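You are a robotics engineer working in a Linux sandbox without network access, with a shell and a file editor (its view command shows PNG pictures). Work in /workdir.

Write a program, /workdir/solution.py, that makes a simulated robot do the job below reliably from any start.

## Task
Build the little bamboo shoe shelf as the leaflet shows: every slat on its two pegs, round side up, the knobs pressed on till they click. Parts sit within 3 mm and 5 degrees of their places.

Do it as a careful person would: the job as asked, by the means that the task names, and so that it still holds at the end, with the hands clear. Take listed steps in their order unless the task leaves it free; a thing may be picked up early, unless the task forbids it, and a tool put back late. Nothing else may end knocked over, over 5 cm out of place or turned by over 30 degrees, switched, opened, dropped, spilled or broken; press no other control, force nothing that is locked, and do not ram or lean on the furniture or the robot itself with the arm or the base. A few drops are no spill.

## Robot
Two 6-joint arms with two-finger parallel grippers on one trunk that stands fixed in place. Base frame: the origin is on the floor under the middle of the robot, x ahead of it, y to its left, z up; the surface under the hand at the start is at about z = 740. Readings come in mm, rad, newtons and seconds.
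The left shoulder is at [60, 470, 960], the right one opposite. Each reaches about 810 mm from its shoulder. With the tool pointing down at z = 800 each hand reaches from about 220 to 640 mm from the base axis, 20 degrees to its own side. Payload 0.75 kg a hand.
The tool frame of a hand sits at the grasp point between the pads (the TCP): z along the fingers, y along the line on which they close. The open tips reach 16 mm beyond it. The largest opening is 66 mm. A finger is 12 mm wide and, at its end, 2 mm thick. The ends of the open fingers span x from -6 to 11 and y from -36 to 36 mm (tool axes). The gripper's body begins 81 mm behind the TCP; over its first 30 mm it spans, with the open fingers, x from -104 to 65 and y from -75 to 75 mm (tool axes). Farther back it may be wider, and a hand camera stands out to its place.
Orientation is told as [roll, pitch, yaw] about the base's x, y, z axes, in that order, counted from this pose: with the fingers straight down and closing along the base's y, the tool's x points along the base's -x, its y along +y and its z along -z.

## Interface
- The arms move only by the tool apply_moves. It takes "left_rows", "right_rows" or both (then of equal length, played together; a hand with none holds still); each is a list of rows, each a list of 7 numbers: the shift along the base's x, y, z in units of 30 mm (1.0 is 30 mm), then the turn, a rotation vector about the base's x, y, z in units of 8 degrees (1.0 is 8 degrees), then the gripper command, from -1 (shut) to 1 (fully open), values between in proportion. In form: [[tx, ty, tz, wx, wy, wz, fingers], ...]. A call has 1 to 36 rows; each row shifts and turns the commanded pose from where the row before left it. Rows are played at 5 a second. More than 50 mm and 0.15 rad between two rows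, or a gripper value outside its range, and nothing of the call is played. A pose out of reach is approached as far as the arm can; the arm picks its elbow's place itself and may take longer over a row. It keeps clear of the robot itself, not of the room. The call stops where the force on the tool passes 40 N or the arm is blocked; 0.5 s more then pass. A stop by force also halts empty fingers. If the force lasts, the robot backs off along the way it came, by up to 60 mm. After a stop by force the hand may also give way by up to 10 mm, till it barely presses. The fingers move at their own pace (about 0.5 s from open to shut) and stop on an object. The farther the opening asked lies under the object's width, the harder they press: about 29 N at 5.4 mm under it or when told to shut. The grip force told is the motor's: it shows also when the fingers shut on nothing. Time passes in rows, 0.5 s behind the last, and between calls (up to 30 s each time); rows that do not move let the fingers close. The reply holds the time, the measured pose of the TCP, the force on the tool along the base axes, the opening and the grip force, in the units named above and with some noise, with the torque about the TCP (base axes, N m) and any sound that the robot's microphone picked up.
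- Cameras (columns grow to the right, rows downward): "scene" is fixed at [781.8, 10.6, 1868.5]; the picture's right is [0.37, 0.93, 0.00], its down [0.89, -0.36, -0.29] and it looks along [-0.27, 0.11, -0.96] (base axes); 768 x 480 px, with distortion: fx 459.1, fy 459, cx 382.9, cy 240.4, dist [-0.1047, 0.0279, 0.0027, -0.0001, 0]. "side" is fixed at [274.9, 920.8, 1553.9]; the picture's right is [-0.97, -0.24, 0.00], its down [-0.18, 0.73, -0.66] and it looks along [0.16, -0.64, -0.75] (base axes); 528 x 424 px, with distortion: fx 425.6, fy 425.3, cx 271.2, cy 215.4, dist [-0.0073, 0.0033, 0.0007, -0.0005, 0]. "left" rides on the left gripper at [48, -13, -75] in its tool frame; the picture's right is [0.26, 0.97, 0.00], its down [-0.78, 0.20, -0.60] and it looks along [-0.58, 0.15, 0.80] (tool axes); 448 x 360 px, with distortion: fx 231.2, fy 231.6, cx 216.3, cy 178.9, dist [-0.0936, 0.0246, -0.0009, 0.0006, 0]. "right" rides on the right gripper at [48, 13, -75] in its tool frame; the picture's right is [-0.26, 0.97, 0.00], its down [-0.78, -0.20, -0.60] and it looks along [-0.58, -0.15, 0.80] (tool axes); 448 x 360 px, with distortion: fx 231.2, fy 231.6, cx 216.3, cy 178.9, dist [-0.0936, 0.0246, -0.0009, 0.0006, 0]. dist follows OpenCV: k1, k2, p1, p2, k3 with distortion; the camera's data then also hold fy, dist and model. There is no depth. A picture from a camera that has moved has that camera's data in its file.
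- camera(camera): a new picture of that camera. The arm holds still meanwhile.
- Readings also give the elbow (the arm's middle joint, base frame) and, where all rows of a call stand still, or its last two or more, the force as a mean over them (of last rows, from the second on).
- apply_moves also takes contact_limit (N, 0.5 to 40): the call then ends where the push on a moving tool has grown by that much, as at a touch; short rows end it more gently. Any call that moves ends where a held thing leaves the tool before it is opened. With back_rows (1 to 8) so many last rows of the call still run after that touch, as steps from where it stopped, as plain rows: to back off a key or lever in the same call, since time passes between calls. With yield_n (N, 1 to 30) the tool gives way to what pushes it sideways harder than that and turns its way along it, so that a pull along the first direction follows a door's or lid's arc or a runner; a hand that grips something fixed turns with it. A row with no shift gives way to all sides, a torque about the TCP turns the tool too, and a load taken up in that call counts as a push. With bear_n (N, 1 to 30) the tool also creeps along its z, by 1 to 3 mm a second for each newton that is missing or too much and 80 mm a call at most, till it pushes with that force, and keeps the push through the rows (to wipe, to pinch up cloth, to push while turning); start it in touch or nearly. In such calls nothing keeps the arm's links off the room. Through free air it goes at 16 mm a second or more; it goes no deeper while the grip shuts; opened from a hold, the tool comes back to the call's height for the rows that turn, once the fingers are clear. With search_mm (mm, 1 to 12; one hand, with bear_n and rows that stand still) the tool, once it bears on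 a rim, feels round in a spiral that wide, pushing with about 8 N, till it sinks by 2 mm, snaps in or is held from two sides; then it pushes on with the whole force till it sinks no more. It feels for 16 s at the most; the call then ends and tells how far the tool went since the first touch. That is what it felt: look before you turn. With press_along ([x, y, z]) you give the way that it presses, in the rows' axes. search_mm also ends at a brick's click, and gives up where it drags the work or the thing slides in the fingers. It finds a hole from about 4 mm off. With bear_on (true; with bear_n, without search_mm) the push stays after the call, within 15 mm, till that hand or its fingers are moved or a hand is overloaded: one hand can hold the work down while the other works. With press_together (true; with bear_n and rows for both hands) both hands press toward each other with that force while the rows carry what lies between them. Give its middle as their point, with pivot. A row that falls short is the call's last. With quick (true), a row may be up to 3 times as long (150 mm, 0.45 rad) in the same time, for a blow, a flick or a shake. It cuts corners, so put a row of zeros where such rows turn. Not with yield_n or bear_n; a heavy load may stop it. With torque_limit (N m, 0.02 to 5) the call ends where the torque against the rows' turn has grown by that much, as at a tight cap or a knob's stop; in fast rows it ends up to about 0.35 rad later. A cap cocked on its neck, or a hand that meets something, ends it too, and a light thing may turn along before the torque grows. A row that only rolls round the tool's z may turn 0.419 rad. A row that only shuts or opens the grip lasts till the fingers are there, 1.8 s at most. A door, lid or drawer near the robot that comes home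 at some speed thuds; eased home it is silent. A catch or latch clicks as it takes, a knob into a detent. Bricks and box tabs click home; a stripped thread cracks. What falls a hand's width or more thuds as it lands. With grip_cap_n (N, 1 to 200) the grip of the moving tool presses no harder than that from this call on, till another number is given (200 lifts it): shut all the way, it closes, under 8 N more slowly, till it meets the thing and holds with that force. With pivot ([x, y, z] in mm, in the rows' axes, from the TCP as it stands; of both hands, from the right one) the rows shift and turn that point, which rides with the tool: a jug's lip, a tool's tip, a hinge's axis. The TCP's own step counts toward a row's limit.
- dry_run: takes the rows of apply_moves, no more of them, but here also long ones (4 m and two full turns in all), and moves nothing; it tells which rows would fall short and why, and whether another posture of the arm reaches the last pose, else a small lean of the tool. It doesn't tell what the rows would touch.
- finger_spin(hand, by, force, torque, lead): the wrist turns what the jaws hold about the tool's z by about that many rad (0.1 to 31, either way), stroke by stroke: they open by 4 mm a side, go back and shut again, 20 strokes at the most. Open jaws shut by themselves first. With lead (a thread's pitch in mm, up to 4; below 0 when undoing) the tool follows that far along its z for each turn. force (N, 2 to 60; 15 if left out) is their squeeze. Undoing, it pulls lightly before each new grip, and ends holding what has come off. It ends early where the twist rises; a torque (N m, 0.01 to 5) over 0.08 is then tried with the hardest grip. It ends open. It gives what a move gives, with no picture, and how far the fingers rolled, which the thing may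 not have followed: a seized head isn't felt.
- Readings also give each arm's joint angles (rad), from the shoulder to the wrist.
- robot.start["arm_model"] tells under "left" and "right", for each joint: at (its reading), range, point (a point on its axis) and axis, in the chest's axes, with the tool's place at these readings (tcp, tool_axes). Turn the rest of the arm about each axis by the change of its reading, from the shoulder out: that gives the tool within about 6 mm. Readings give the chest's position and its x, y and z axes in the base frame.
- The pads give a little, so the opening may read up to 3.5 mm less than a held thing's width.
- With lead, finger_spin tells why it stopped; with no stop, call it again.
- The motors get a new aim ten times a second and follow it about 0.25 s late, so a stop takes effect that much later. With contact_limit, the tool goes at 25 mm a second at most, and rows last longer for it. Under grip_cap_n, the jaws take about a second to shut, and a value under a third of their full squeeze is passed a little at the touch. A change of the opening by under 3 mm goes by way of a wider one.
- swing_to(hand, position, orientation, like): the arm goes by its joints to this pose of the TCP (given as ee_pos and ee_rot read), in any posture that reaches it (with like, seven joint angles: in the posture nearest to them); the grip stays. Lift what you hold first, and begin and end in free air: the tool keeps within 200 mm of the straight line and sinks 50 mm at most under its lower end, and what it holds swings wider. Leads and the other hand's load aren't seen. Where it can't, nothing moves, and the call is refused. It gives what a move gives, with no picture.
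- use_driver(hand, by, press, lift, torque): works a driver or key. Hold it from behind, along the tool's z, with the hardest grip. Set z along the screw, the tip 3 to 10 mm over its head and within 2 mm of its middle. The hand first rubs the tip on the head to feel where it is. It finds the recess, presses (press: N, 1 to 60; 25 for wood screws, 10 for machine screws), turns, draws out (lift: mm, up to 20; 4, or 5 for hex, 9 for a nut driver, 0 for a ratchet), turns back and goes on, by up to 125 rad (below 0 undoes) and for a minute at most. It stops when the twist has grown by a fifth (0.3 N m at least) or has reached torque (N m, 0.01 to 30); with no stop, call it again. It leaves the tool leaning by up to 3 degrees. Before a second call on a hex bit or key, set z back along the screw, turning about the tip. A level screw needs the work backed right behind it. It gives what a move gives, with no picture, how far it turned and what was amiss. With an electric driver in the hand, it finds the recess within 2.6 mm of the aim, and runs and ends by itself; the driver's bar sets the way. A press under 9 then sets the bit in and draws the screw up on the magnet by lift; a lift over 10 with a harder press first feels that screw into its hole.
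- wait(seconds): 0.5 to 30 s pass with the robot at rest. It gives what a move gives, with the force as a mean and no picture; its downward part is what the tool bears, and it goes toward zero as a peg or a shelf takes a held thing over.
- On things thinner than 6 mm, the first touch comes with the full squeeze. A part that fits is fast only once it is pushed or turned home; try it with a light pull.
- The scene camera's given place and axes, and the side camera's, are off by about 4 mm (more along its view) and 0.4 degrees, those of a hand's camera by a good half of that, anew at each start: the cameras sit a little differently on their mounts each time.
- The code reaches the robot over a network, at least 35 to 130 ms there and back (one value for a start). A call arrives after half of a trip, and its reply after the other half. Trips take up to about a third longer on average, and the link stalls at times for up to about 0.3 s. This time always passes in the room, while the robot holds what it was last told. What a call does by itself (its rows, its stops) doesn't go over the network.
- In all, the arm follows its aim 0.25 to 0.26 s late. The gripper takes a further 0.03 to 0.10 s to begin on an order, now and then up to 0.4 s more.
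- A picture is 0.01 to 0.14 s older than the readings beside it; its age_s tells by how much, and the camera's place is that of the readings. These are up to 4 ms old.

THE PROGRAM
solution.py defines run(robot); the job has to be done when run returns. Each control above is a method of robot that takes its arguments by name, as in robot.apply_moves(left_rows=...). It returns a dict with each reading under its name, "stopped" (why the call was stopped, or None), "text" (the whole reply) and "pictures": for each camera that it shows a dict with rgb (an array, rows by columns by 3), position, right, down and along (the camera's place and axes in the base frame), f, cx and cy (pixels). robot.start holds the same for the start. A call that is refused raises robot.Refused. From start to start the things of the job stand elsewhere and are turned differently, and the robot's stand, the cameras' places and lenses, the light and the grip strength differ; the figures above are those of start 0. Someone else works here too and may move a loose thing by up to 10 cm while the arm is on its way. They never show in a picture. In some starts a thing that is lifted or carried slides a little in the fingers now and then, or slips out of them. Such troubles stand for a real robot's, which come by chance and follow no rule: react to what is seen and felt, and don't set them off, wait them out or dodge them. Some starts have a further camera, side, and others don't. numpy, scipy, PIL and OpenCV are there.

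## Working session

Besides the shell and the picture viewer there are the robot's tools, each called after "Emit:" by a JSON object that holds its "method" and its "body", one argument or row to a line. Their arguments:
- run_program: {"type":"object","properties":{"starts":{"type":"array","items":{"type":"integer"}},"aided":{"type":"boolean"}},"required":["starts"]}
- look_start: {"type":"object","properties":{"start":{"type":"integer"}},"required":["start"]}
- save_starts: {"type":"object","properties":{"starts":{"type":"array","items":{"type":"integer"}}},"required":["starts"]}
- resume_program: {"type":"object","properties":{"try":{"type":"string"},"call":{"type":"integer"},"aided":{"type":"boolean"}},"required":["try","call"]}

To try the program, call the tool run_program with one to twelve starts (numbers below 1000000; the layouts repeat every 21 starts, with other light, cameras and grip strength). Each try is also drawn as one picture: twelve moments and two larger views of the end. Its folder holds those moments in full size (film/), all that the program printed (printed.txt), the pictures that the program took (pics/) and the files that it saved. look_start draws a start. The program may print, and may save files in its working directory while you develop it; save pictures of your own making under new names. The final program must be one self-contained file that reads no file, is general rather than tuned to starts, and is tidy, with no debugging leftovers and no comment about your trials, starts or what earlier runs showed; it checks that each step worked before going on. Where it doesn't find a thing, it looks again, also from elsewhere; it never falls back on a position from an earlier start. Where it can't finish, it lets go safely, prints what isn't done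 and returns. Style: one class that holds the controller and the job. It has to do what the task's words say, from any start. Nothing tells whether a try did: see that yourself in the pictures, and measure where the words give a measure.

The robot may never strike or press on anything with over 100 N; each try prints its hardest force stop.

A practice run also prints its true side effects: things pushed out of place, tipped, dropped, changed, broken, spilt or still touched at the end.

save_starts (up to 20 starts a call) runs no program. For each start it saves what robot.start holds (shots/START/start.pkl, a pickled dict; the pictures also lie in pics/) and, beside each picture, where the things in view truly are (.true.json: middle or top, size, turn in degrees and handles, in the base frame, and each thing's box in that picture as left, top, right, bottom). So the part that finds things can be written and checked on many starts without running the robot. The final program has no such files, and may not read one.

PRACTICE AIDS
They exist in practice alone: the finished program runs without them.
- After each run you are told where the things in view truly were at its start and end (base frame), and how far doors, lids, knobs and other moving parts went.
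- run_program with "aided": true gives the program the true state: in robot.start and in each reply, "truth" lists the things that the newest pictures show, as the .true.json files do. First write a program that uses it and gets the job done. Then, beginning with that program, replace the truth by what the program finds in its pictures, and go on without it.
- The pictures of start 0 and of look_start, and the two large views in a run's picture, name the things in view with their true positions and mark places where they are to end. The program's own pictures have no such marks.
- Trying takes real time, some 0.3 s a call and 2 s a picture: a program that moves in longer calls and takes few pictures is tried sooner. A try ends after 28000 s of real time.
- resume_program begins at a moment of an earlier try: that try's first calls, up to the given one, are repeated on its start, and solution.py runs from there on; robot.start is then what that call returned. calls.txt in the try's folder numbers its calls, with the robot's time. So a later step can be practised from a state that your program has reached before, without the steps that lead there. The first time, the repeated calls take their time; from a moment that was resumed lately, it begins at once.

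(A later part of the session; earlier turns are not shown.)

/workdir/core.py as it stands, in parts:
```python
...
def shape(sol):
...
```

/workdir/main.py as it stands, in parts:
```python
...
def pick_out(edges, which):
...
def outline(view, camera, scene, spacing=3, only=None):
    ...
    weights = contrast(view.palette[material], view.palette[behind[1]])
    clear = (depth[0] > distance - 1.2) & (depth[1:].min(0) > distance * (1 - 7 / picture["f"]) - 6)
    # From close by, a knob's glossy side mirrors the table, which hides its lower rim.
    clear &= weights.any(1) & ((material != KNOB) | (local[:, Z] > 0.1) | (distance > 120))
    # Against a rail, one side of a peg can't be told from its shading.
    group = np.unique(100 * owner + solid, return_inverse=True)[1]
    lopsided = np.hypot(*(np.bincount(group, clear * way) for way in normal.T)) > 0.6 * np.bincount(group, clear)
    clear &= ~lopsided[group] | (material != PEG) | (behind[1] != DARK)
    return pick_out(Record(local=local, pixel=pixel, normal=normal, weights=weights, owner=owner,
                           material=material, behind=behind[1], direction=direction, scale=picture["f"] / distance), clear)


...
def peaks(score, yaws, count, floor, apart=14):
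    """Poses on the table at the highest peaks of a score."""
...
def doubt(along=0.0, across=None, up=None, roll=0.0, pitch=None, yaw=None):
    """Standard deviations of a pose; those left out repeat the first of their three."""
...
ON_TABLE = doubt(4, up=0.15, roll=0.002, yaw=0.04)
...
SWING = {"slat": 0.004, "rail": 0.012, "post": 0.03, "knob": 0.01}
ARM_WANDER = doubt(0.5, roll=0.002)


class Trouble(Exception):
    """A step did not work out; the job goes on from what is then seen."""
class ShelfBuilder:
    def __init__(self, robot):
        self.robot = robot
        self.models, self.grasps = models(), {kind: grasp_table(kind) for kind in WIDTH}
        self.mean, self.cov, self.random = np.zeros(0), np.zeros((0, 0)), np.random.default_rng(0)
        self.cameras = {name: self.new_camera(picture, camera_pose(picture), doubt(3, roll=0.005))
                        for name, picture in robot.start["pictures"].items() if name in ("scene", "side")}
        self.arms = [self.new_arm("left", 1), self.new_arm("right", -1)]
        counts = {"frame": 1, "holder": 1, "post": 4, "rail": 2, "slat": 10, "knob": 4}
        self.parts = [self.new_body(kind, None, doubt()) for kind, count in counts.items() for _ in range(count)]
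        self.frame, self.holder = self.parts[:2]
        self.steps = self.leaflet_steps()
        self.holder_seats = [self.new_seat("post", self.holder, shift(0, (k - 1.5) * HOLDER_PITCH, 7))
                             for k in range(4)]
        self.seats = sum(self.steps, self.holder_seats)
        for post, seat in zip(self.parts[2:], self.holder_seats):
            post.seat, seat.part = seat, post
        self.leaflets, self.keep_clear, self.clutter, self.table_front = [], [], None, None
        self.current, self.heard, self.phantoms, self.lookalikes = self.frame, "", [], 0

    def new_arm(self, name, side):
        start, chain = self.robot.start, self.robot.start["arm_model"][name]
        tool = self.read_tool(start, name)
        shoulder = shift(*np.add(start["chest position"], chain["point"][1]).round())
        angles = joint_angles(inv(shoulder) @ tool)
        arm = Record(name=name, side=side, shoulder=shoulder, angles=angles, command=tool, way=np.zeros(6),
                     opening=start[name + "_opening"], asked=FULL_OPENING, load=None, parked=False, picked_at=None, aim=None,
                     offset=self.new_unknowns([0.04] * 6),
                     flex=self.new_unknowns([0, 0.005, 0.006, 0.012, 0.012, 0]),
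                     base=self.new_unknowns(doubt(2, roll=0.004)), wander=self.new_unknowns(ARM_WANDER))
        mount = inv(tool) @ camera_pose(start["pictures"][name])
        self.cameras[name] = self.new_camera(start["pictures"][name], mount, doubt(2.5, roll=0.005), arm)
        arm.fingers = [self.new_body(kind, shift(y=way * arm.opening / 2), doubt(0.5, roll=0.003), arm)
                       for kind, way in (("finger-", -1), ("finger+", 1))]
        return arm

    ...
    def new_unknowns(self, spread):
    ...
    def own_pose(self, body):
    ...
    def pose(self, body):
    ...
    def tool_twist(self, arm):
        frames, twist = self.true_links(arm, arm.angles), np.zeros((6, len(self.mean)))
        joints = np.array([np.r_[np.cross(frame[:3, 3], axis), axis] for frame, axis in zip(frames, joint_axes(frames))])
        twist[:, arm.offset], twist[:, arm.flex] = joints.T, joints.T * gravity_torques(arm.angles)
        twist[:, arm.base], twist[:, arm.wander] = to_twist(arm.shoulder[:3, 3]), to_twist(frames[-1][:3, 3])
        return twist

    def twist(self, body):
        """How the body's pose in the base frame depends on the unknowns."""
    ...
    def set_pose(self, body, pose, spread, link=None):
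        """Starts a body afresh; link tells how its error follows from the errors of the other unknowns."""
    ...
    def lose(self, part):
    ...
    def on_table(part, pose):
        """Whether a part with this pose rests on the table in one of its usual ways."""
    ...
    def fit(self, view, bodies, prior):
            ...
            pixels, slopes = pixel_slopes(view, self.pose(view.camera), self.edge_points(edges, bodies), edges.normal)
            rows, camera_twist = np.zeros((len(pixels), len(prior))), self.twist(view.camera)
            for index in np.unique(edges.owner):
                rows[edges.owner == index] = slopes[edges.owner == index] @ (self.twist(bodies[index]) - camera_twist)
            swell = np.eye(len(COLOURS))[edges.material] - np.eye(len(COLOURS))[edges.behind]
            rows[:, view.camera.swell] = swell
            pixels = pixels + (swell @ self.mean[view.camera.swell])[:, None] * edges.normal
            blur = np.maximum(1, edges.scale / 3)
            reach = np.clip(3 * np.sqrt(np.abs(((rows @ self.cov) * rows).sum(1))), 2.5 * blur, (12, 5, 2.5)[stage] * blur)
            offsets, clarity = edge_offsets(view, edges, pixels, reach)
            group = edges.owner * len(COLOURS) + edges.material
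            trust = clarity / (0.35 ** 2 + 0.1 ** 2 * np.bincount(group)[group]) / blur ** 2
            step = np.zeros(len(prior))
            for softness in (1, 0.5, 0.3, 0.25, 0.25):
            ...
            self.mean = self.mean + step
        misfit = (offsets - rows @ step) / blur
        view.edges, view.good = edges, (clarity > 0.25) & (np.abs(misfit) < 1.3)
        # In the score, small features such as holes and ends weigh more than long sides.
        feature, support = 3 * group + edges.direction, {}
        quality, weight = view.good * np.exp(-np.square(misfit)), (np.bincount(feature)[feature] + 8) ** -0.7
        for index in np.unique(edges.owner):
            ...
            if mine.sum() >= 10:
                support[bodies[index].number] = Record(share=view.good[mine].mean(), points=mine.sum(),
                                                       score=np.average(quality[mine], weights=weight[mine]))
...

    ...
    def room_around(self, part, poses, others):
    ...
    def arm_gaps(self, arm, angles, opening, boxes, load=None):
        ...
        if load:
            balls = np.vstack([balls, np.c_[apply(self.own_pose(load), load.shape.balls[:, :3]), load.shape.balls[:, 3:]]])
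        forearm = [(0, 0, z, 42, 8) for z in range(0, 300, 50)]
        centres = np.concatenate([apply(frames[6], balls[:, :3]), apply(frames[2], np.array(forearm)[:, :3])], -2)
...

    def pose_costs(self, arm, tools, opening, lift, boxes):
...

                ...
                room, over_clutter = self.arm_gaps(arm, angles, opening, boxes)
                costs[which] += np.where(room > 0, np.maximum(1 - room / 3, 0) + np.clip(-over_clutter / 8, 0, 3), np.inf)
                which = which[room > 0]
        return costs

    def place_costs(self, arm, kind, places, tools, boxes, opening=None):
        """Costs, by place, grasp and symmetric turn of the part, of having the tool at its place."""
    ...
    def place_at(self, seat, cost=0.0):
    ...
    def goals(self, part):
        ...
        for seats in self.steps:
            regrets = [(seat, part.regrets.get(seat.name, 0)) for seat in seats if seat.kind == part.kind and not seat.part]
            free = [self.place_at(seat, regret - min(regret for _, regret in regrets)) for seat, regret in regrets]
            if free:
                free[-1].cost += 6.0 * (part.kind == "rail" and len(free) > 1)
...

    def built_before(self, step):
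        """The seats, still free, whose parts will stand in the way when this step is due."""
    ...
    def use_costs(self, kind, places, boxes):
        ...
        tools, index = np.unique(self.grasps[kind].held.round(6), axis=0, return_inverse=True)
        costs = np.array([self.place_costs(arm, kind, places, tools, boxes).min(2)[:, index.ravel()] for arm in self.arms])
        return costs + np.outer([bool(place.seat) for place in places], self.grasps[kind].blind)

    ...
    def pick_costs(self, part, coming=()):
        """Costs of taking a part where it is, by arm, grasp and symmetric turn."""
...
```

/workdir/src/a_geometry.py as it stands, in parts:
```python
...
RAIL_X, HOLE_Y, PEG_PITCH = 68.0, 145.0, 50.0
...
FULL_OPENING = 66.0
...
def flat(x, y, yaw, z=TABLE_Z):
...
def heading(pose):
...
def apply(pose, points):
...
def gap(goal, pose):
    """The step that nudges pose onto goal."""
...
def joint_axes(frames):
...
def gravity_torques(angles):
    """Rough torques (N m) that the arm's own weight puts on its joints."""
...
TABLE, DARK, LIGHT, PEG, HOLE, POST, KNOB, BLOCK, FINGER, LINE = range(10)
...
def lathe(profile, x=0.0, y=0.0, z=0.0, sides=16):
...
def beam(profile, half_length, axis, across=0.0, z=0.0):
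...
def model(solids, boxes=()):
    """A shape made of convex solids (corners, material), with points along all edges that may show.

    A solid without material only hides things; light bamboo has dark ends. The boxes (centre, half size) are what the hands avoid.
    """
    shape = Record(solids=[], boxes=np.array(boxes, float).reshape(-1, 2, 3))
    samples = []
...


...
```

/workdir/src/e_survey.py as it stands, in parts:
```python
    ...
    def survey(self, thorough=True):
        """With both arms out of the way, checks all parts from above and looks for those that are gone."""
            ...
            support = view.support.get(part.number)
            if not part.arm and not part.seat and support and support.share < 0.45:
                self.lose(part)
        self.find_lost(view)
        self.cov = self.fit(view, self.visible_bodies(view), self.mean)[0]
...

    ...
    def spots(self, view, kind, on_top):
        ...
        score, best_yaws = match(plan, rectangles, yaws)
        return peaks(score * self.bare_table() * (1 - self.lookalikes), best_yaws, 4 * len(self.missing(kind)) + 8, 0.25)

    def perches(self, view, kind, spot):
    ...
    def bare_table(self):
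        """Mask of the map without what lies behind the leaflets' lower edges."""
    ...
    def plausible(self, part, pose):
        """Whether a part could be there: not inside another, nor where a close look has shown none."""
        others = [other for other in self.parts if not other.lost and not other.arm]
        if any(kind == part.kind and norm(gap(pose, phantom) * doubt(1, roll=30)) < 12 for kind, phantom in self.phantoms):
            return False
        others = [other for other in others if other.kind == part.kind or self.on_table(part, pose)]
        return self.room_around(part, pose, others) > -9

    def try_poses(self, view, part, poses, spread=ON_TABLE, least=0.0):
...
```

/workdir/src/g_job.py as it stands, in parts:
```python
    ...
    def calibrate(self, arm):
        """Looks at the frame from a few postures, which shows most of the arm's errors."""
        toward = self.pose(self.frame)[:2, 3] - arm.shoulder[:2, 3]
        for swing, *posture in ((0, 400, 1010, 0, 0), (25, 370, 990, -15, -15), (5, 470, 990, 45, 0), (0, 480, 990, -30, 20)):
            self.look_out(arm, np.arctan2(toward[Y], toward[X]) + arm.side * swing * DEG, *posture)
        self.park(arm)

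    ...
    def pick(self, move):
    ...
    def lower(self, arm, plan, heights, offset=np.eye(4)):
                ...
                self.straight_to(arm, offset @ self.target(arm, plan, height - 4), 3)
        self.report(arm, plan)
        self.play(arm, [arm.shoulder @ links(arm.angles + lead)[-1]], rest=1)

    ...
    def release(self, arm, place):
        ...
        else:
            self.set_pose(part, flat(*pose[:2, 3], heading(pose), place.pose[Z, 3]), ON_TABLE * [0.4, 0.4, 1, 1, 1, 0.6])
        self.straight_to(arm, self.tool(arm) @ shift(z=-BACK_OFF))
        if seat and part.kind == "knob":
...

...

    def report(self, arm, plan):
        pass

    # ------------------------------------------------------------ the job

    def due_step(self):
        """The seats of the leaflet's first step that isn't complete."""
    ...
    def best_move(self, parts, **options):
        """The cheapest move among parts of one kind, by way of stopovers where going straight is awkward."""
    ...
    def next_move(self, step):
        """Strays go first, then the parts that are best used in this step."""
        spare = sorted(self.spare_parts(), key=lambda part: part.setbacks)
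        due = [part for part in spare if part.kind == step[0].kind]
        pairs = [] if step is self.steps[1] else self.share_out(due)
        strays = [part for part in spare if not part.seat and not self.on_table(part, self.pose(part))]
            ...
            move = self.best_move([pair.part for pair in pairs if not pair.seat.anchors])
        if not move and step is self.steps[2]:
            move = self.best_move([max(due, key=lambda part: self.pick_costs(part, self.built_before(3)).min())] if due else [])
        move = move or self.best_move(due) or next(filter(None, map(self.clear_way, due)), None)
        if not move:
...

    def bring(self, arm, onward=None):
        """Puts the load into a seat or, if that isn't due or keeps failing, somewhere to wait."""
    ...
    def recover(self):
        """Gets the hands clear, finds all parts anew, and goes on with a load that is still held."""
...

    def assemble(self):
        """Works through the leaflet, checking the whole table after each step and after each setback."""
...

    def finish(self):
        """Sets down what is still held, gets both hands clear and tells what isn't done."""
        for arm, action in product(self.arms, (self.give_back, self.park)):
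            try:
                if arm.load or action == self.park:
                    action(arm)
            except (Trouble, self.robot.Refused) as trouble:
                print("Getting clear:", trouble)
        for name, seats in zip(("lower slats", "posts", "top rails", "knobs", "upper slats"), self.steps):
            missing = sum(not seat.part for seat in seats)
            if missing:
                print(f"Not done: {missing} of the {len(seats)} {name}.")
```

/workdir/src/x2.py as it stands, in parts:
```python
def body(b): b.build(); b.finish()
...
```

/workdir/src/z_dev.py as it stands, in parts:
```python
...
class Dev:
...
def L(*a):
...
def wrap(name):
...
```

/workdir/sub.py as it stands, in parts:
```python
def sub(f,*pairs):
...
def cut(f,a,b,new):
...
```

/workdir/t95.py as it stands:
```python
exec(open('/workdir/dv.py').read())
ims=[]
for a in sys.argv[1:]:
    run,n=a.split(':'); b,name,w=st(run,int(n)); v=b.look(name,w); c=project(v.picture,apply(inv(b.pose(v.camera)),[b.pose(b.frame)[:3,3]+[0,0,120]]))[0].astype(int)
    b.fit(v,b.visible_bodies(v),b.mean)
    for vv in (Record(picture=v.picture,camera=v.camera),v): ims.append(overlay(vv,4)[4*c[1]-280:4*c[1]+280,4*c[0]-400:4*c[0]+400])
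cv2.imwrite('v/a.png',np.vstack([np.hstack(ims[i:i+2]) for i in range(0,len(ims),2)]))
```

```bash
cd /workdir && cat src/z_dev.py; cat t30.py; cat sim.py
```

```text
# ======== development only
import pickle, time, traceback, os, sys, functools
np.set_printoptions(suppress=True, linewidth=200, precision=2)
class Dev:
    limit=6000; n=0; calls=0; f=None; t0=time.time(); log=[]
def L(*a):
    if Dev.f is None: Dev.f=open('dev.txt','w')
    print(*a,file=Dev.f,flush=True)
def nm(b): return f"{b.kind}{b.number//6}"
def overlay(view,sc=2):
    im=cv2.resize(np.ascontiguousarray(view.picture['rgb'][:,:,::-1]),None,fx=sc,fy=sc,interpolation=cv2.INTER_CUBIC)
    if hasattr(view,'edges'):
        for u,g in zip(view.edges.pixel,view.good):
            cv2.circle(im,tuple(int(round(((x+.5)*sc-.5)*8)) for x in u),6,(0,255,0) if g else (0,0,255),-1,cv2.LINE_AA,3)
    return im[::-1,::-1] if view.camera.arm else im
import io
class Pk(pickle.Pickler):
    def persistent_id(s,o): return s.ids.get(id(o))
def dumps(b):
    f=io.BytesIO(); p=Pk(f); p.ids={id(v):k for k,v in b.models.items()}; p.dump({k:v for k,v in vars(b).items() if k not in('robot','models','grasps')}); return f.getvalue()
def loads(data,robot=None):
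    b=ShelfBuilder.__new__(ShelfBuilder); Dev.models=getattr(Dev,'models',None) or models(); b.models=Dev.models; b.grasps={k:grasp_table(k) for k in WIDTH}; b.robot=robot
    u=pickle.Unpickler(io.BytesIO(data)); u.persistent_load=lambda k:b.models[k]; vars(b).update(u.load())
    vars(b).setdefault('phantoms',[]); vars(b).setdefault('heard',''); vars(b).setdefault('lookalikes',0)
    for p in b.parts: vars(p).setdefault('sighted',False); vars(p).setdefault('strayed',bool(p.setbacks))
    for a in b.arms: vars(a).setdefault('aim',None)
    for c in b.cameras.values():
        old=c.swell; n=old.stop-old.start
        if n<len(COLOURS):
            c.swell=b.new_unknowns([.12]*len(COLOURS)); i=np.arange(len(b.mean)); i[c.swell.start:c.swell.start+n]=np.arange(old.start,old.stop); b.mean=b.mean[i]; b.cov=b.cov[np.ix_(i,i)]
    return b
def wrap(name):
    def deco(f):
        old=getattr(ShelfBuilder,name)
        setattr(ShelfBuilder,name,lambda self,*a,**k:f(old,self,*a,**k))
    return deco
@wrap('look')
def _(old,self,name,watched=()):
    before=dumps(self); t=time.process_time(); v=old(self,name,watched); Dev.n+=1
    bodies=self.visible_bodies(v); S=v.support
    if not getattr(Dev,'off',0):
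        os.makedirs('st',exist_ok=True); pic=dict(v.picture); pic['rgb']=cv2.imencode('.png',pic['rgb'])[1]
        pickle.dump((before,pic,name,[(w.number,s) for w,s in watched]),open(f'st/{Dev.n:03d}.pkl','wb'))
    L(f'  look#{Dev.n} c{Dev.calls} {name} agree {self.agreement([b for b in bodies if not b.arm],S):.2f} n{len(S)}',' '.join(f'{nm(b)}:{S[b.number].share:.2f}/{S[b.number].score:.2f}/{S[b.number].points}' for b in bodies if b.number in S and (S[b.number].share<.55 or any(b is w for w,_ in watched))),f'{time.process_time()-t:.1f}s')
    return v
class Late(Exception): pass
class Spy:
    def __init__(s,r): s.r=r; s.start=r.start; s.Refused=r.Refused
    def __getattr__(s,k):
        def f(**kw):
            if time.time()-Dev.t0>Dev.limit: raise Late
            rep=getattr(s.r,k)(**kw); Dev.calls+=1
            Dev.log.append((k,kw,{a:b for a,b in rep.items() if a not in('pictures',)}))
            extra={a:b for a,b in rep.items() if not a.startswith(('left_','right_','chest')) and 'joints allow' not in a and a not in('text','time_s','pictures','truth') and b}
            if extra and k!='dry_run': L('  !!',Dev.calls,extra)
            if k=='camera' and kw['camera']=='scene' and not os.path.exists('scene.pkl'): pickle.dump((s.start,rep),open('scene.pkl','wb'))
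            return rep
        return f
def dev_run(robot,body):
    b=ShelfBuilder(Spy(robot))
    try: body(b)
    except Exception: L(traceback.format_exc()); print(traceback.format_exc().splitlines()[-1])
    finish(b)
def finish(b):
    pickle.dump(dumps(b),open('end.pkl','wb')); print('seated',[sum(bool(s.part) for s in st) for st in b.steps],'calls',Dev.calls)
    pickle.dump(Dev.log,open('calls.pkl','wb')); L('real',round(time.time()-Dev.t0),'cpu',round(time.process_time()),'seated',[sum(bool(s.part) for s in st) for st in b.steps])
def f1(v,k=1): return '['+' '.join(f'{x:.{k}f}' for x in np.ravel(v))+']'
def g6(v): return f1(v[:3])+f1(np.array(v[3:])/DEG)
def lastF(arm):
    r=[x[2] for x in Dev.log if x[0]=='apply_moves'][-1]; return f1(r.get(arm.name+'_mean force',r[arm.name+'_ft_force']),0)
@wrap('straight_to')
def _(old,self,arm,tool,*a):
    e0=gap(tool,self.tool(arm)); r=old(self,arm,tool,*a); L(f'    to c{Dev.calls} {g6(e0)} left {g6(gap(tool,self.tool(arm)))} F{lastF(arm)}'); return r
@wrap('travel')
def _(old,self,arm,goal):
    c=Dev.calls; r=old(self,arm,goal); L(f'   travel {arm.name} c{c}-{Dev.calls} q{f1(goal,2)} left {g6(gap(self.true_links(arm,goal)[-1],self.true_links(arm,arm.angles)[-1]))}'); return r
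@wrap('set_opening')
def _(old,self,arm,o):
    r=old(self,arm,o); L(f'   opening {o:.0f} c{Dev.calls} -> {arm.opening} {r[arm.name+"_finger_force"]}'); return r
@wrap('pick')
def _(old,self,m):
    pickle.dump(dumps(self),open(f'b{Dev.calls:04d}.pkl','wb')) if not getattr(Dev,'off',0) else 0
    t=self.grasps[m.part.kind]; G=t.held[m.grasp]; L(f'PICK c{Dev.calls} {nm(m.part)} at {f1(self.pose(m.part)[:3,3],0)} {m.arm.name} cost {m.cost:.1f} tcp {f1(G[:3,3],0)} tilt {np.arccos(-G[2,2])*np.sign(-G[2,0])/DEG:.0f} skew {t.skew[m.grasp]/DEG:.0f} rough {t.rough[m.grasp]:d} aside {t.aside[m.grasp]} t{time.time()-Dev.t0:.0f}'); return old(self,m)
@wrap('put')
def _(old,self,arm,p):
    s=p.place.seat; L(f'PUT c{Dev.calls} {nm(arm.load)} {s.name[0]+f1(s.name[1:],0) if s else "table"+f1([*p.place.pose[:2,3],heading(p.place.pose)/DEG],0)} cost {p.cost:.1f}'); return old(self,arm,p)
@wrap('check_load')
def _(old,self,arm,*s):
    part=arm.load; a=self.own_pose(part)@shift(); c=inv(a)@shift(*PAD)
    try: return old(self,arm,*s)
    finally:
        if part.arm: L(f'   load moved {g6(gap(self.own_pose(part)@c,shift(*PAD)))} open {arm.opening}')
@wrap('report')
def _(old,self,arm,plan): L(f'   SEAT off {f1(self.load_errors(arm,plan))} F{lastF(arm)}')
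@wrap('ease_to')
def _(old,self,arm,tool,*a):
    c=Dev.calls; Dev.tr=[]; e0=gap(tool,self.tool(arm)); old(self,arm,tool,*a); L(f'    ease c{c}-{Dev.calls} {f1(e0[:3])}>'+''.join(f1(gap(tool,t)[:3]) for t in Dev.tr)+f1(gap(tool,self.tool(arm))[3:]/DEG))
@wrap('follow')
def _(old,self,arm,*a):
    r=old(self,arm,*a); getattr(Dev,'tr',[]).append(self.tool(arm)); return r
@wrap('sight')
def _(old,self,arm,part):
    a=self.pose(part)
    try: return old(self,arm,part)
    finally: L(f'   sight moved {g6(gap(self.pose(part),a))}'+(f' seat {g6(gap(self.pose(part),self.pose(part.seat.base)@part.seat.place))}' if part.seat else ''))
@wrap('note')
def _(old,self,t): L('TROUBLE',Dev.calls,t)
@wrap('survey')
def _(old,self,**k):
    a={p.number:(p.lost,None if p.lost else self.pose(p)) for p in self.parts}; old(self,**k)
    L('SURVEY',Dev.calls,[(nm(p),'lost' if p.lost else f1([*self.pose(p)[:3,3],heading(self.pose(p))/DEG,np.arccos(self.pose(p)[2,2].clip(-1,1))/DEG],0)) for p in self.parts if p.lost or (Dev.calls>9 and (a[p.number][0] or norm(gap(a[p.number][1],self.pose(p))[:3])>3))])
def resume(robot,path,body):
    Dev.calls=int(path[-8:-4]); Dev.n=500
    b=loads(pickle.load(open('/workdir/runs/'+path,'rb')),Spy(robot))
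    try: body(b)
    except Exception: L(traceback.format_exc()); print(traceback.format_exc().splitlines()[-1])
    finish(b)
@wrap('take_picture')
def _(old,self,name):
    v=old(self,name)
    if any(a.load and a.name!=name and not a.parked for a in self.arms) and name!='scene':
        Dev.h=getattr(Dev,'h',0)+1; pickle.dump((dumps(self),v.picture,name,[]),open(f'st/{900+Dev.h}.pkl','wb')) if os.path.isdir('st') else 0; L('  handover look',900+Dev.h,Dev.calls)
    return v
@wrap('turn_over')
def _(old,self,arm):
    pickle.dump(dumps(self),open(f'b{Dev.calls:04d}.pkl','wb')); L('TURNOVER',Dev.calls,arm.name); return old(self,arm)
exec(open('main.py').read()); _src=open('/workdir/src/z_dev.py').read()
exec(_src[:_src.index("@wrap('look')")]+_src[_src.index("def f1("):_src.index("def lastF")])
import json,glob,resource
class Fake:
    class Refused(Exception): pass
    def __init__(s,st,rep=None): s.start=st; s.rep=rep or st
    def camera(s,camera): return s.rep
class Sim(ShelfBuilder):
    def follow(s,arm,w,pace=0): arm.angles=w[-1]; arm.parked=False
    def pick(s,m):
        arm,part,t=m.arm,m.part,s.grasps[m.part.kind]; s.park(s.arms[arm.side>0]); arm.asked=t.opening[m.grasp]
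        T=s.pose(part)@m.spin@t.approach[m.grasp]; G=t.held[m.grasp]
        s.msg=f'{part.kind[0]}{f1(s.pose(part)[:2,3],0)}{arm.name[0].upper()} c{m.cost:.0f} t{np.arccos(-G[2,2])*np.sign(-G[2,0])/DEG:.0f}'+(f' sk{t.skew[m.grasp]/DEG:.0f}' if t.skew[m.grasp] else '')+(' rough' if t.rough[m.grasp] else '')
        s.travel(arm,s.angles_for(arm,T@shift(z=-BACK_OFF))); arm.angles=s.angles_for(arm,T); s.msg+=f' e{arm.angles[2]:.1f}'; arm.picked_at=T
        s.unseat(part); part.moves+=1; part.arm=arm; arm.load=part; s.set_pose(part,inv(m.spin@G),doubt()); arm.opening=WIDTH[part.kind]; arm.asked=0
        arm.angles=s.angles_for(arm,shift(z=s.lift_height(part.kind))@T)
    def put(s,arm,plan):
        part,seat=arm.load,plan.place.seat
        s.travel(arm,s.angles_for(arm,s.target(arm,plan,s.lift_height(part.kind)+5))); T=s.target(arm,plan,0); q=s.angles_for(arm,T)
        part.arm=arm.load=None; arm.asked=WIDTH[part.kind]+11
        if seat: s.put_in_seat(part,seat)
        else: s.set_pose(part,plan.place.pose,ON_TABLE)
        arm.angles=s.angles_for(arm,T@shift(z=-BACK_OFF)); s.n+=1; s.cost=s.msg+f'>{seat.name[0][0]+f1(seat.name[1:3],0) if seat else "T"+f1([*plan.place.pose[:2,3],heading(plan.place.pose)/DEG],0)} e{q[2]:.1f}'
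        if V or not seat or float(s.msg.split(' c')[1].split()[0])>7 or q[2]<0.8: print('  ',s.n,s.cost,flush=True)
    def survey(s,thorough=False):
        if s.clutter is None: super().survey(False)
    def note(s,t): print('   TROUBLE',t,getattr(s,'msg','')); dump(s,f'{n}t'); raise KeyError
    def next_move(s,step):
        if s.n>=int(os.environ.get('CAP',34)): print('   CAP'); dump(s,f'{n}t'); raise KeyError
        if step is s.steps[1] and not any(x.part for x in step) and not hasattr(s,"dumped"): s.dumped=1; dump(s,n)
        if not [p for p in s.spare_parts() if p.kind==step[0].kind]:
            p=[p for p in s.parts if p.kind==step[0].kind and p.lost][0]; g=s.goals(p)[0]; s.put_in_seat(p,g.seat); raise Skip
        return super().next_move(step)
class Skip(Exception): pass
def dump(b,n): pickle.dump(dumps(b),open(f"v/sim{n}.pkl","wb"))
V=os.environ.get('V')
for n in map(int,sys.argv[1:]):
    if n<=10: st,rep=pickle.load(open(f'runs/007_start{n}/scene.pkl','rb'))
    else:
        st=pickle.load(open(f'shots/{n}/start.pkl','rb')); pic=pickle.load(open(f'runs/015_start{n}/st/001.pkl','rb'))[1]; pic['rgb']=cv2.imdecode(pic['rgb'],1); rep={'pictures':{'scene':pic}}
    b=Sim(Fake(st,rep)); t=time.time(); b.n=0
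    b.survey()
    for T in json.load(open(f'shots/{n}/pics/000_scene.true.json'))['things']:
        k={'bamboo slat':'slat','top rail':'rail','shelf frame':'frame'}.get(T['name']); c=np.array(T['centre'][:2])
        if k and not any(p.kind==k and not p.lost and norm(b.pose(p)[:2,3]-c)<20 for p in b.parts):
            p=[p for p in b.parts if p.kind==k and p.lost]
            if p: b.set_pose(p[0],flat(*c,(T['yaw']+90)*DEG),ON_TABLE)
    print(n,'frame',f1(b.pose(b.frame)[:2,3],0),'lost',[p.kind for p in b.parts if p.lost],flush=True)
    if b.holder.lost: continue
    side = np.sign(b.pose(b.holder)[Y, 3] - b.pose(b.frame)[Y, 3]); b.steps[1].sort(key=lambda seat: (side * seat.place[Y, 3], -seat.place[X, 3]))
    while 1:
        try: b.assemble(); break
        except Skip: pass
        except KeyError: break
    print('   moves',b.n,'time',round(time.time()-t),'MB',resource.getrusage(0).ru_maxrss//1024,flush=True)
_s=open('/workdir/t30.py').read(); exec(_s[:_s.index("for n in map(int")])
for n in sys.argv[1:]:
    b=loads(pickle.load(open('runs/'+n,'rb'))); n='x'; b.__class__=Sim; b.n=0; b.robot=Fake(None); t=time.time()
    try: b.assemble()
    except KeyError: pass
    print('   moves',b.n,'time',round(time.time()-t),flush=True)
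```

```bash
cd /workdir && ls runs/018_start35 | head -50; head -c 1500 runs/018_start35/calls.txt; echo; ls runs/018_start35/pics | head; cat runs/018_start35/printed.txt; du -sh runs; df -h . | tail -1; awk 'length>120{print FILENAME": "FNR": "length}' src/[a-h]_*.py; sed -n 288,310p src/a_geometry.py; cat sub.py; cat rs.sh
```

```text
b0023.pkl
b0047.pkl
b0072.pkl
b0097.pkl
b0127.pkl
b0155.pkl
b0176.pkl
b0194.pkl
b0213.pkl
b0238.pkl
b0263.pkl
b0286.pkl
b0310.pkl
b0339.pkl
b0366.pkl
b0390.pkl
b0415.pkl
b0444.pkl
b0467.pkl
b0480.pkl
b0505.pkl
b0529.pkl
b0566.pkl
b0593.pkl
calls.pkl
calls.txt
dev.txt
end.pkl
film
film.png
pics
printed.txt
scene.pkl
solution.py
st
1 9.0 s apply_moves
2 16.2 s apply_moves
3 16.3 s camera
4 33.6 s apply_moves
5 33.7 s camera
6 38.0 s apply_moves
7 38.0 s camera
8 41.0 s apply_moves
9 41.1 s camera
10 45.3 s apply_moves
11 45.4 s camera
12 53.6 s apply_moves
13 54.6 s apply_moves
14 62.5 s apply_moves
15 62.5 s camera
16 67.3 s apply_moves
17 67.4 s camera
18 70.4 s apply_moves
19 70.4 s camera
20 74.5 s apply_moves
21 74.6 s camera
22 82.9 s apply_moves
23 84.5 s apply_moves
24 96.0 s apply_moves
25 97.9 s apply_moves
26 98.0 s camera
27 100.2 s apply_moves
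28 100.2 s camera
29 102.7 s apply_moves
30 104.5 s apply_moves
31 106.1 s apply_moves
32 108.5 s apply_moves
33 108.6 s camera
34 116.8 s apply_moves
35 118.3 s apply_moves
36 118.4 s camera
37 121.8 s apply_moves
38 121.9 s camera
39 125.8 s apply_moves
40 125.9 s camera
41 129.0 s apply_moves
42 130.6 s apply_moves
43 131.6 s apply_moves
44 131.7 s camera
45 134.7 s apply_moves
46 137.1 s apply_moves
47 137.2 s camera
48 148.4 s apply_moves
49 153.2 s apply_moves
50 159.7 s apply_moves
51 159.7 s camera
52 162.2 s apply_moves
53 162.3 s camera
54 165.0 s apply_moves
55 166.8 s apply_moves
56 168.4 s apply_moves
57 170.8 s apply_moves
58 170.9 s camera
59 176.2 s apply_moves
60 176.2 s camera
61 179.2 s apply_moves
62 179.3 s camera
63 183.4 s apply_moves
64 186.6 s apply_moves
65 186.7 s camera
66 190.4 s apply_moves
67 192.0 s apply_moves
68 193.0 s apply_moves
69 193.0 s camera
70 196.2 s apply_moves
71 198.8 s apply_moves
72 198.9 s camera
73 20
000_left.json
000_left.png
000_right.json
000_right.png
000_scene.json
000_scene.png
000_side.json
000_side.png
005_scene.json
005_scene.png
seated [5, 4, 2, 4, 5] calls 622
18G	runs
/dev/vda        252G   19G   63G  24% /
src/a_geometry.py: 269: 131
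src/a_geometry.py: 309: 128
src/b_vision.py: 101: 123
src/c_state.py: 53: 125
src/c_state.py: 127: 121
src/c_state.py: 249: 123
src/e_survey.py: 72: 121
src/e_survey.py: 96: 123
src/f_plan.py: 28: 123
src/f_plan.py: 57: 122
src/f_plan.py: 83: 124
src/f_plan.py: 154: 123
src/g_job.py: 6: 126
src/g_job.py: 232: 121
src/g_job.py: 323: 128
                                  normals[face], normals[other], number, *sides, girth] for k in range(count)]
    shape.samples, shape.balls = np.array(samples), np.array([ball for box in shape.boxes for ball in box_balls(*box)])
    return shape


def models():
    cross_bar = [(14, 0), (14.6, 0.64), (14.6, 11.2), (12.7, 13.2), (9.3, 14.1)]
    slat = [(11.7, 0), (11.7, 5.03), (10.05, 6.8), (7, 7.7), (2, 8.37)]
    post = [(lathe([(11.85, POST_FOOT), (11.85, 126.2)], sides=24), POST),
            (lathe([(10.9, 127.6), (10.9, 127.7)], sides=24), KNOB),
            (lathe([(12.15, 87.05), (12.15, 87.15)], sides=24), LINE),
            (lathe([(5.44, 128.3), (5.44, 160.25), (3.6, POST_LENGTH)]), PEG),
            (lathe([(3.76, 0), (5.33, 3.8), (5.33, POST_FOOT + 1)]), PEG)]
    return {
        "frame": model(rail_solids(-RAIL_X, 15.7) + rail_solids(RAIL_X, 15.7)
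                       + [(beam(cross_bar, 93.7, X, end * HOLE_Y), DARK) for end in (-1, 1)],
                       [box for way in (-1, 1) for box in (((way * RAIL_X, 0, 18), (13.5, 162, 18)),
                                                           ((way * RAIL_X, 0, 41), (3, 103, 5)),
                                                           ((0, way * HOLE_Y, 8), (94, 15, 8)))]),
        "rail": model(rail_solids(), [((0, 0, 10), (13.3, 162, 10)), ((0, 0, 25), (3, 103, 5))]),
        "slat": model([(beam(slat, 84.8, X), LIGHT)]
                      + [(lathe([(3.33, -0.15), (3.33, 0.15)], end * RAIL_X, z=z), HOLE) for end in (-1, 1) for z in (0, 8.35)],
                      [((0, 0, 4.2), (85, 11.7, 4.2))]),
def sub(f,*pairs):
    f='/workdir/src/'+f; s=open(f).read()
    for a,b in zip(pairs[::2],pairs[1::2]):
        assert s.count(a)==1,(f,a,s.count(a)); s=s.replace(a,b)
    open(f,'w').write(s)
def cut(f,a,b,new):
    f='/workdir/src/'+f; s=open(f).read(); assert s.count(a)==1,(f,a,s.count(a)); i=s.index(a); j=s.index(b,i+1) if b else len(s)
    open(f,'w').write(s[:i]+new+s[j:])
#!/bin/bash
# rs.sh RUN/bNNNN.pkl [puts]
cat > src/x4.py <<EOT
Dev.puts=0
@wrap('put')
def _(old,self,arm,p):
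    old(self,arm,p); Dev.puts+=1
    if Dev.puts>=${2:-99}: raise Late
def body(b):
    try: b.assemble()
    except Late: pass
    b.finish()
def run(robot): resume(robot,'$1',body)
EOT
./mk.sh x4.py
```

```bash
cd /workdir && grep -h -E 'look#.* scene ' runs/018_start*/dev.txt runs/017_start*/dev.txt 2>/dev/null | grep -o -E '(slat|post|rail|frame|holder|knob)[0-9]+:[0-9.]+/[0-9.]+/[0-9]+' | sed -E 's/[0-9]+:/ /; s/\// /g' | sort -k1,1 -k2,2n | awk '{c[$1]++; if(c[$1]<=14) print}'; grep -h SURVEY runs/01[789]_start*/dev.txt | grep -E "frame[0-9]+', 'lost" | cut -c1-200 | head; cat o1.txt o2.txt
```

```text
holder 0.42 0.23 100
holder 0.45 0.23 99
holder 0.46 0.28 106
knob 0.00 0.00 16
knob 0.00 0.00 17
knob 0.00 0.00 19
knob 0.19 0.06 16
knob 0.19 0.11 16
knob 0.21 0.15 14
knob 0.25 0.15 12
knob 0.25 0.15 16
knob 0.25 0.20 16
knob 0.25 0.21 16
knob 0.27 0.21 15
knob 0.29 0.20 14
knob 0.29 0.20 17
knob 0.29 0.22 14
post 0.08 0.06 13
post 0.08 0.07 13
post 0.11 0.04 18
post 0.11 0.05 18
post 0.11 0.05 18
post 0.12 0.10 17
post 0.14 0.09 21
post 0.14 0.10 21
post 0.17 0.08 36
post 0.17 0.08 36
post 0.18 0.10 11
post 0.18 0.10 11
post 0.22 0.20 18
post 0.26 0.12 35
rail 0.00 0.00 138
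rail 0.18 0.10 93
rail 0.24 0.12 102
slat 0.00 0.00 65
slat 0.01 0.01 68
slat 0.10 0.20 78
slat 0.28 0.27 29
5 frame [452 91] lost []
   5 s[353 -118]R c10 t0 e1.8>T[331 -50 -90] e1.6
   7 k[376 -227]R c6 t0 e1.9>T[261 -110 0] e1.8
   8 k[512 -214]R c7 t0 e1.3>T[341 -110 0] e1.6
   9 r[602 89]L c11 t33 e0.9>T[451 91 -1] e1.7
   10 r[451 91]L c7 t12 e1.3>T[451 91 -1] e1.3
   11 r[451 91]L c7 t12 e1.3>T[451 91 -1] e1.3
10 frame [450 145] lost []
   6 s[426 -163]R c16 t0 e1.6>T[335 -140 75] e1.9
   7 s[335 -140]L c10 t-24 e0.8>T[375 490 15] e1.7
   8 s[392 -289]R c13 t0 e2.1>T[315 -245 -75] e2.1
   9 s[432 -223]R c10 t0 e1.8>T[385 -215 -60] e1.8
   10 k[599 -204]R c6 t-12 e1.0>T[355 -65 0] e1.6
   11 k[682 90]L c12 t49 e0.8>T[295 265 0] e2.0
```

```bash
cd /workdir && pkill -f t30b.py; grep -E -A1 'look#.* scene ' runs/018_start*/dev.txt runs/017_start*/dev.txt | grep -E -A1 '(slat|rail)[0-9]+:0\.[0-4]' | cut -c1-260; grep -h -E 'look#.* scene ' runs/018_start*/dev.txt runs/017_start*/dev.txt | grep -o -E 'post[0-9]+:[0-9.]+/[0-9.]+/[0-9]+' | sed -E 's/[0-9]+:/ /; s/\// /g' | sort -k4,4nr | head -12
```

```text
runs/018_start33/dev.txt:  look#51 c155 scene agree 0.89 n22 rail29:0.00/0.00/138 0.9s
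runs/018_start33/dev.txt-SURVEY 155 [('rail29', '[316 150 740 1]')]
--
runs/018_start35/dev.txt:  look#144 c480 scene agree 0.87 n18 slat31:0.10/0.20/78 knob41:0.39/0.25/18 knob44:0.19/0.06/16 0.8s
runs/018_start35/dev.txt-SURVEY 480 [('slat31', '[611 399 740 -89]')]
--
runs/018_start37/dev.txt:  look#106 c331 scene agree 0.85 n22 slat32:0.01/0.01/68 slat34:0.00/0.00/65 0.7s
runs/018_start37/dev.txt-SURVEY 331 [('slat32', '[268 -304 740 -32]'), ('slat34', '[375 -263 740 -50]')]
--
runs/018_start37/dev.txt:  look#194 c631 scene agree 0.84 n18 slat37:0.28/0.27/29 knob41:0.46/0.32/13 knob42:0.36/0.30/14 0.8s
runs/018_start37/dev.txt-SURVEY 631 []
--
runs/017_start28/dev.txt:  look#147 c461 scene agree 0.87 n22 post28:0.22/0.20/18 rail29:0.18/0.10/93 0.7s
runs/017_start28/dev.txt-SURVEY 461 [('rail29', '[375 136 870 3]')]
--
runs/017_start32/dev.txt:  look#208 c682 scene agree 0.86 n18 post28:0.08/0.07/13 rail29:0.24/0.12/102 0.6s
runs/017_start32/dev.txt-SURVEY 682 [('holder24', 'lost'), ('rail29', '[325 66 740 -3]')]
post 0.50 0.47 50
post 0.52 0.35 44
post 0.40 0.24 40
post 0.17 0.08 36
post 0.17 0.08 36
post 0.26 0.12 35
post 0.29 0.16 35
post 0.48 0.32 31
post 0.52 0.47 29
post 0.14 0.09 21
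post 0.14 0.10 21
post 0.43 0.25 21
```

```bash
cd /workdir && rm -rf src_bak7 && cp -r src src_bak7 && cat > e.py <<'EOF'
from sub import *
sub('a_geometry.py',
'''    A solid without material only hides things; light bamboo has dark ends. The boxes (centre, half size) are what the hands avoid.
''','''    A solid without material only hides things; light bamboo has dark ends.
    The boxes (centre, half size) are what the hands avoid.
''',
'''    slat = [(11.7, 0), (11.7, 5.03), (10.05, 6.8), (7, 7.7), (2, 8.37)]
''','''    slat = [(beam([(11.7, 0), (11.7, 5.03), (10.05, 6.8), (7, 7.7), (2, 8.37)], 84.8, X), LIGHT)]
    slat += [(lathe([(3.33, -0.15), (3.33, 0.15)], end * RAIL_X, z=z), HOLE) for end in (-1, 1) for z in (0, 8.35)]
''',
'''        "slat": model([(beam(slat, 84.8, X), LIGHT)]
                      + [(lathe([(3.33, -0.15), (3.33, 0.15)], end * RAIL_X, z=z), HOLE) for end in (-1, 1) for z in (0, 8.35)],
                      [((0, 0, 4.2), (85, 11.7, 4.2))]),
''','''        "slat": model(slat, [((0, 0, 4.2), (85, 11.7, 4.2))]),
''')
sub('b_vision.py',
'''    return pick_out(Record(local=local, pixel=pixel, normal=normal, weights=weights, owner=owner,
                           material=material, behind=behind[1], direction=direction, scale=picture["f"] / distance), clear)
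''','''    edges = Record(local=local, pixel=pixel, normal=normal, weights=weights, owner=owner, material=material,
                   behind=behind[1], direction=direction, scale=picture["f"] / distance)
    return pick_out(edges, clear)
''')
sub('c_state.py',
'''                     opening=start[name + "_opening"], asked=FULL_OPENING, load=None, parked=False, picked_at=None, aim=None,
                     offset=self.new_unknowns([0.04] * 6),
''','''                     opening=start[name + "_opening"], asked=FULL_OPENING, parked=False,
                     load=None, picked_at=None, aim=None, offset=self.new_unknowns([0.04] * 6),
''',
'''        joints = np.array([np.r_[np.cross(frame[:3, 3], axis), axis] for frame, axis in zip(frames, joint_axes(frames))])
        twist[:, arm.offset], twist[:, arm.flex] = joints.T, joints.T * gravity_torques(arm.angles)
''','''        axes = np.array(joint_axes(frames))
        joints = np.c_[np.cross([frame[:3, 3] for frame in frames[:6]], axes), axes].T
        twist[:, arm.offset], twist[:, arm.flex] = joints, joints * gravity_torques(arm.angles)
''',
'''            reach = np.clip(3 * np.sqrt(np.abs(((rows @ self.cov) * rows).sum(1))), 2.5 * blur, (12, 5, 2.5)[stage] * blur)
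''','''            unsure = np.sqrt(np.abs(((rows @ self.cov) * rows).sum(1)))
            reach = np.clip(3 * unsure, 2.5 * blur, (12, 5, 2.5)[stage] * blur)
''',
'''        view.edges, view.good = edges, (clarity > 0.25) & (np.abs(misfit) < 1.3)
''','''        good = (clarity > 0.25) & (np.abs(misfit) < 1.3)
''',
'''view.good * np.exp''','good * np.exp','share=view.good[mine]','share=good[mine]',
'''        self.current, self.heard, self.phantoms, self.lookalikes = self.frame, "", [], 0
''','''        self.current, self.heard, self.phantoms, self.lookalikes, self.ready = self.frame, "", [], 0, False
''')
sub('e_survey.py',
'''            if not part.arm and not part.seat and support and support.share < 0.45:
                self.lose(part)
''','''            if support and not part.arm and support.share < (0.2 * (support.points > 40) if part.seat else 0.45):
                self.lose(part)
''',
'''        return peaks(score * self.bare_table() * (1 - self.lookalikes), best_yaws, 4 * len(self.missing(kind)) + 8, 0.25)
''','''        score *= self.bare_table() * (1 - self.lookalikes)
        return peaks(score, best_yaws, 4 * len(self.missing(kind)) + 8, 0.25)
''',
'''        others = [other for other in self.parts if not other.lost and not other.arm]
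        if any(kind == part.kind and norm(gap(pose, phantom) * doubt(1, roll=30)) < 12 for kind, phantom in self.phantoms):
            return False
        others = [other for other in others if other.kind == part.kind or self.on_table(part, pose)]
        return self.room_around(part, pose, others) > -9
''','''        phantoms = [phantom for kind, phantom in self.phantoms if kind == part.kind]
        if any(norm(gap(pose, phantom) * doubt(1, roll=30)) < 12 for phantom in phantoms):
            return False
        others = [other for other in self.parts if not other.lost and not other.arm
                  and (other.kind == part.kind or self.on_table(part, pose))]
        return self.room_around(part, pose, others) > -9
''')
sub('f_plan.py',
'''            balls = np.vstack([balls, np.c_[apply(self.own_pose(load), load.shape.balls[:, :3]), load.shape.balls[:, 3:]]])
''','''            held = load.shape.balls
            balls = np.vstack([balls, np.c_[apply(self.own_pose(load), held[:, :3]), held[:, 3:]]])
''',
'''                costs[which] += np.where(room > 0, np.maximum(1 - room / 3, 0) + np.clip(-over_clutter / 8, 0, 3), np.inf)
''','''                cramped = np.maximum(1 - room / 3, 0) + np.clip(-over_clutter / 8, 0, 3)
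                costs[which] += np.where(room > 0, cramped, np.inf)
''',
'''            regrets = [(seat, part.regrets.get(seat.name, 0)) for seat in seats if seat.kind == part.kind and not seat.part]
            free = [self.place_at(seat, regret - min(regret for _, regret in regrets)) for seat, regret in regrets]
''','''            seats = [seat for seat in seats if seat.kind == part.kind and not seat.part]
            regrets = [part.regrets.get(seat.name, 0) for seat in seats]
            free = [self.place_at(seat, regret - min(regrets)) for seat, regret in zip(seats, regrets)]
''',
'''        costs = np.array([self.place_costs(arm, kind, places, tools, boxes).min(2)[:, index.ravel()] for arm in self.arms])
        return costs + np.outer''','''        costs = np.array([self.place_costs(arm, kind, places, tools, boxes).min(2) for arm in self.arms])
        return costs[..., index.ravel()] + np.outer''')
sub('g_job.py',
'''        for swing, *posture in ((0, 400, 1010, 0, 0), (25, 370, 990, -15, -15), (5, 470, 990, 45, 0), (0, 480, 990, -30, 20)):
''','''        views = (0, 400, 1010, 0, 0), (25, 370, 990, -15, -15), (5, 470, 990, 45, 0), (0, 480, 990, -30, 20)
        for swing, *posture in views:
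''',
'''        self.report(arm, plan)
''','',
'''    def report(self, arm, plan):
        pass

''','',
'''            self.set_pose(part, flat(*pose[:2, 3], heading(pose), place.pose[Z, 3]), ON_TABLE * [0.4, 0.4, 1, 1, 1, 0.6])
''','''            lying = flat(*pose[:2, 3], heading(pose), place.pose[Z, 3])
            self.set_pose(part, lying, ON_TABLE * [0.4, 0.4, 1, 1, 1, 0.6])
''',
'''        if not move and step is self.steps[2]:
            move = self.best_move([max(due, key=lambda part: self.pick_costs(part, self.built_before(3)).min())] if due else [])
''','''        if not move and step is self.steps[2] and due:
            move = self.best_move([max(due, key=lambda part: self.pick_costs(part, self.built_before(3)).min())])
''',
'''        """Strays go first, then the parts that are best used in this step."""
''','''        """Strays go first, then the parts that are best used in this step."""
        if self.frame.lost:
            raise Trouble("the frame isn't found")
''')
cut('g_job.py','    def assemble(self):','    def finish(self):','''    def get_ready(self):
        """Finds the parts, learns the arms' errors and settles the order of the posts."""
        self.survey(thorough=False)
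        if self.frame.lost or self.holder.lost:
            raise Trouble("the frame or the holder of the posts isn't found")
        for arm in self.arms:
            self.calibrate(arm)
        if self.missing():
            self.survey()
        side = np.sign(self.pose(self.holder)[Y, 3] - self.pose(self.frame)[Y, 3])
        self.steps[1].sort(key=lambda seat: (side * seat.place[Y, 3], -seat.place[X, 3]))
        self.ready = True

    def advance(self, step):
        """Moves one part; when that completes a step of the leaflet, checks the whole table."""
        move = self.next_move(step)
        self.current = move.part
        self.pick(move)
        if move.arm.load:
            self.bring(move.arm, move.onward)
            self.phantoms = []
        if step is not self.due_step():
            self.survey()

    def build(self):
        """Works through the leaflet. Whatever goes wrong, it gets clear, looks again and goes on from there."""
        upset, setbacks = False, 0
        for _ in range(MOST_MOVES):
            try:
                if upset:
                    self.recover()
                upset = False
                if not self.ready:
                    self.get_ready()
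                if not self.due_step():
                    return
                self.advance(self.due_step())
            except Exception as trouble:
                print("Setback:", trouble)
                upset, setbacks = True, setbacks + 1
                self.current.setbacks += 1
                if setbacks >= MOST_SETBACKS:
                    return

''')
cut('g_job.py','    def finish(self):',None,'''    def finish(self):
        """Sets down what is still held, gets both hands clear and tells what isn't done."""
        for arm, action in product(self.arms, (self.give_back, self.park)):
            try:
                if arm.load or action == self.park:
                    action(arm)
            except Exception as trouble:
                print("While getting clear:", trouble)
        for name, seats in zip(("lower slats", "posts", "top rails", "knobs", "upper slats"), self.steps):
            missing = sum(not seat.part for seat in seats)
            if missing:
                print(f"Not done: {missing} of the {len(seats)} {name}.")
        if not self.due_step():
            print("The shelf is built.")


def run(robot):
    builder = ShelfBuilder(robot)
    builder.build()
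    builder.finish()
''')
sub('c_state.py','''ARM_WANDER = doubt(0.5, roll=0.002)
''','''ARM_WANDER = doubt(0.5, roll=0.002)
MOST_MOVES, MOST_SETBACKS = 110, 24
''')
sub('z_dev.py',
'''class Late(Exception): pass''','''class Late(BaseException): pass
import builtins
def print(*a,**k):
    builtins.print(*a,**k)
    if a[0]=='Setback:':
        L('TROUBLE',Dev.calls,a[1])
        if not isinstance(a[1],Trouble): L(traceback.format_exc())''',
'''    if Dev.f is None: Dev.f=open('dev.txt','w')
    print(*a,file=Dev.f,flush=True)''','''    import builtins
    if Dev.f is None: Dev.f=open('dev.txt','w')
    builtins.print(*a,file=Dev.f,flush=True)''',
'''@wrap('report')
def _(old,self,arm,plan): L(''','''@wrap('lower')
def _(old,self,arm,plan,*a): old(self,arm,plan,*a); L(''',
'''@wrap('note')
def _(old,self,t): L('TROUBLE',Dev.calls,t)
''','',
'''vars(b).setdefault('phantoms',[]);''','''vars(b).setdefault('ready',True); vars(b).setdefault('phantoms',[]);''',
'''    try: body(b)
    except Exception: L(traceback.format_exc()); print(traceback.format_exc().splitlines()[-1])
    finish(b)
def finish''','''    try: body(b)
    except (Exception,Late): L(traceback.format_exc()); print(traceback.format_exc().splitlines()[-1])
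    finish(b)
def finish''',
'''    try: body(b)
    except Exception: L(traceback.format_exc()); print(traceback.format_exc().splitlines()[-1])
    finish(b)
@wrap''','''    try: body(b)
    except (Exception,Late): L(traceback.format_exc()); print(traceback.format_exc().splitlines()[-1])
    finish(b)
@wrap''','limit=6000','limit=9000')
EOF
python3 e.py && sed -i 's/b.assemble()/b.build()/' rs.sh && cat > mk.sh <<'EOF'
#!/bin/bash
cd /workdir/src; cat [a-h]_*.py > ../main.py
# the dev build keeps the fitted edges for overlays
sed 's/^        good = (clarity > 0.25)/        view.edges = edges; view.good = good = (clarity > 0.25)/' ../main.py > ../maindev.py
if [ "$1" = final ]; then cp ../main.py ../solution.py; else cat ../maindev.py z_dev.py $1 > ../solution.py; fi; python3 -m py_compile ../solution.py
EOF
./mk.sh x2.py; awk 'length>120{print FILENAME": "FNR": "length}' src/[a-h]_*.py; grep -l "main.py" *.py | tr '\n' ' '; grep -n "main.py" ov.py t91.py t93.py t95.py dv.py sm.py
```

```text
dv.py t15.py t18.py t19.py t20.py t21.py t23.py t24.py t25.py t30.py t48.py t49.py t50.py t89.py dv.py:1:exec(open('/workdir/main.py').read()); _src=open('/workdir/src/z_dev.py').read()
```

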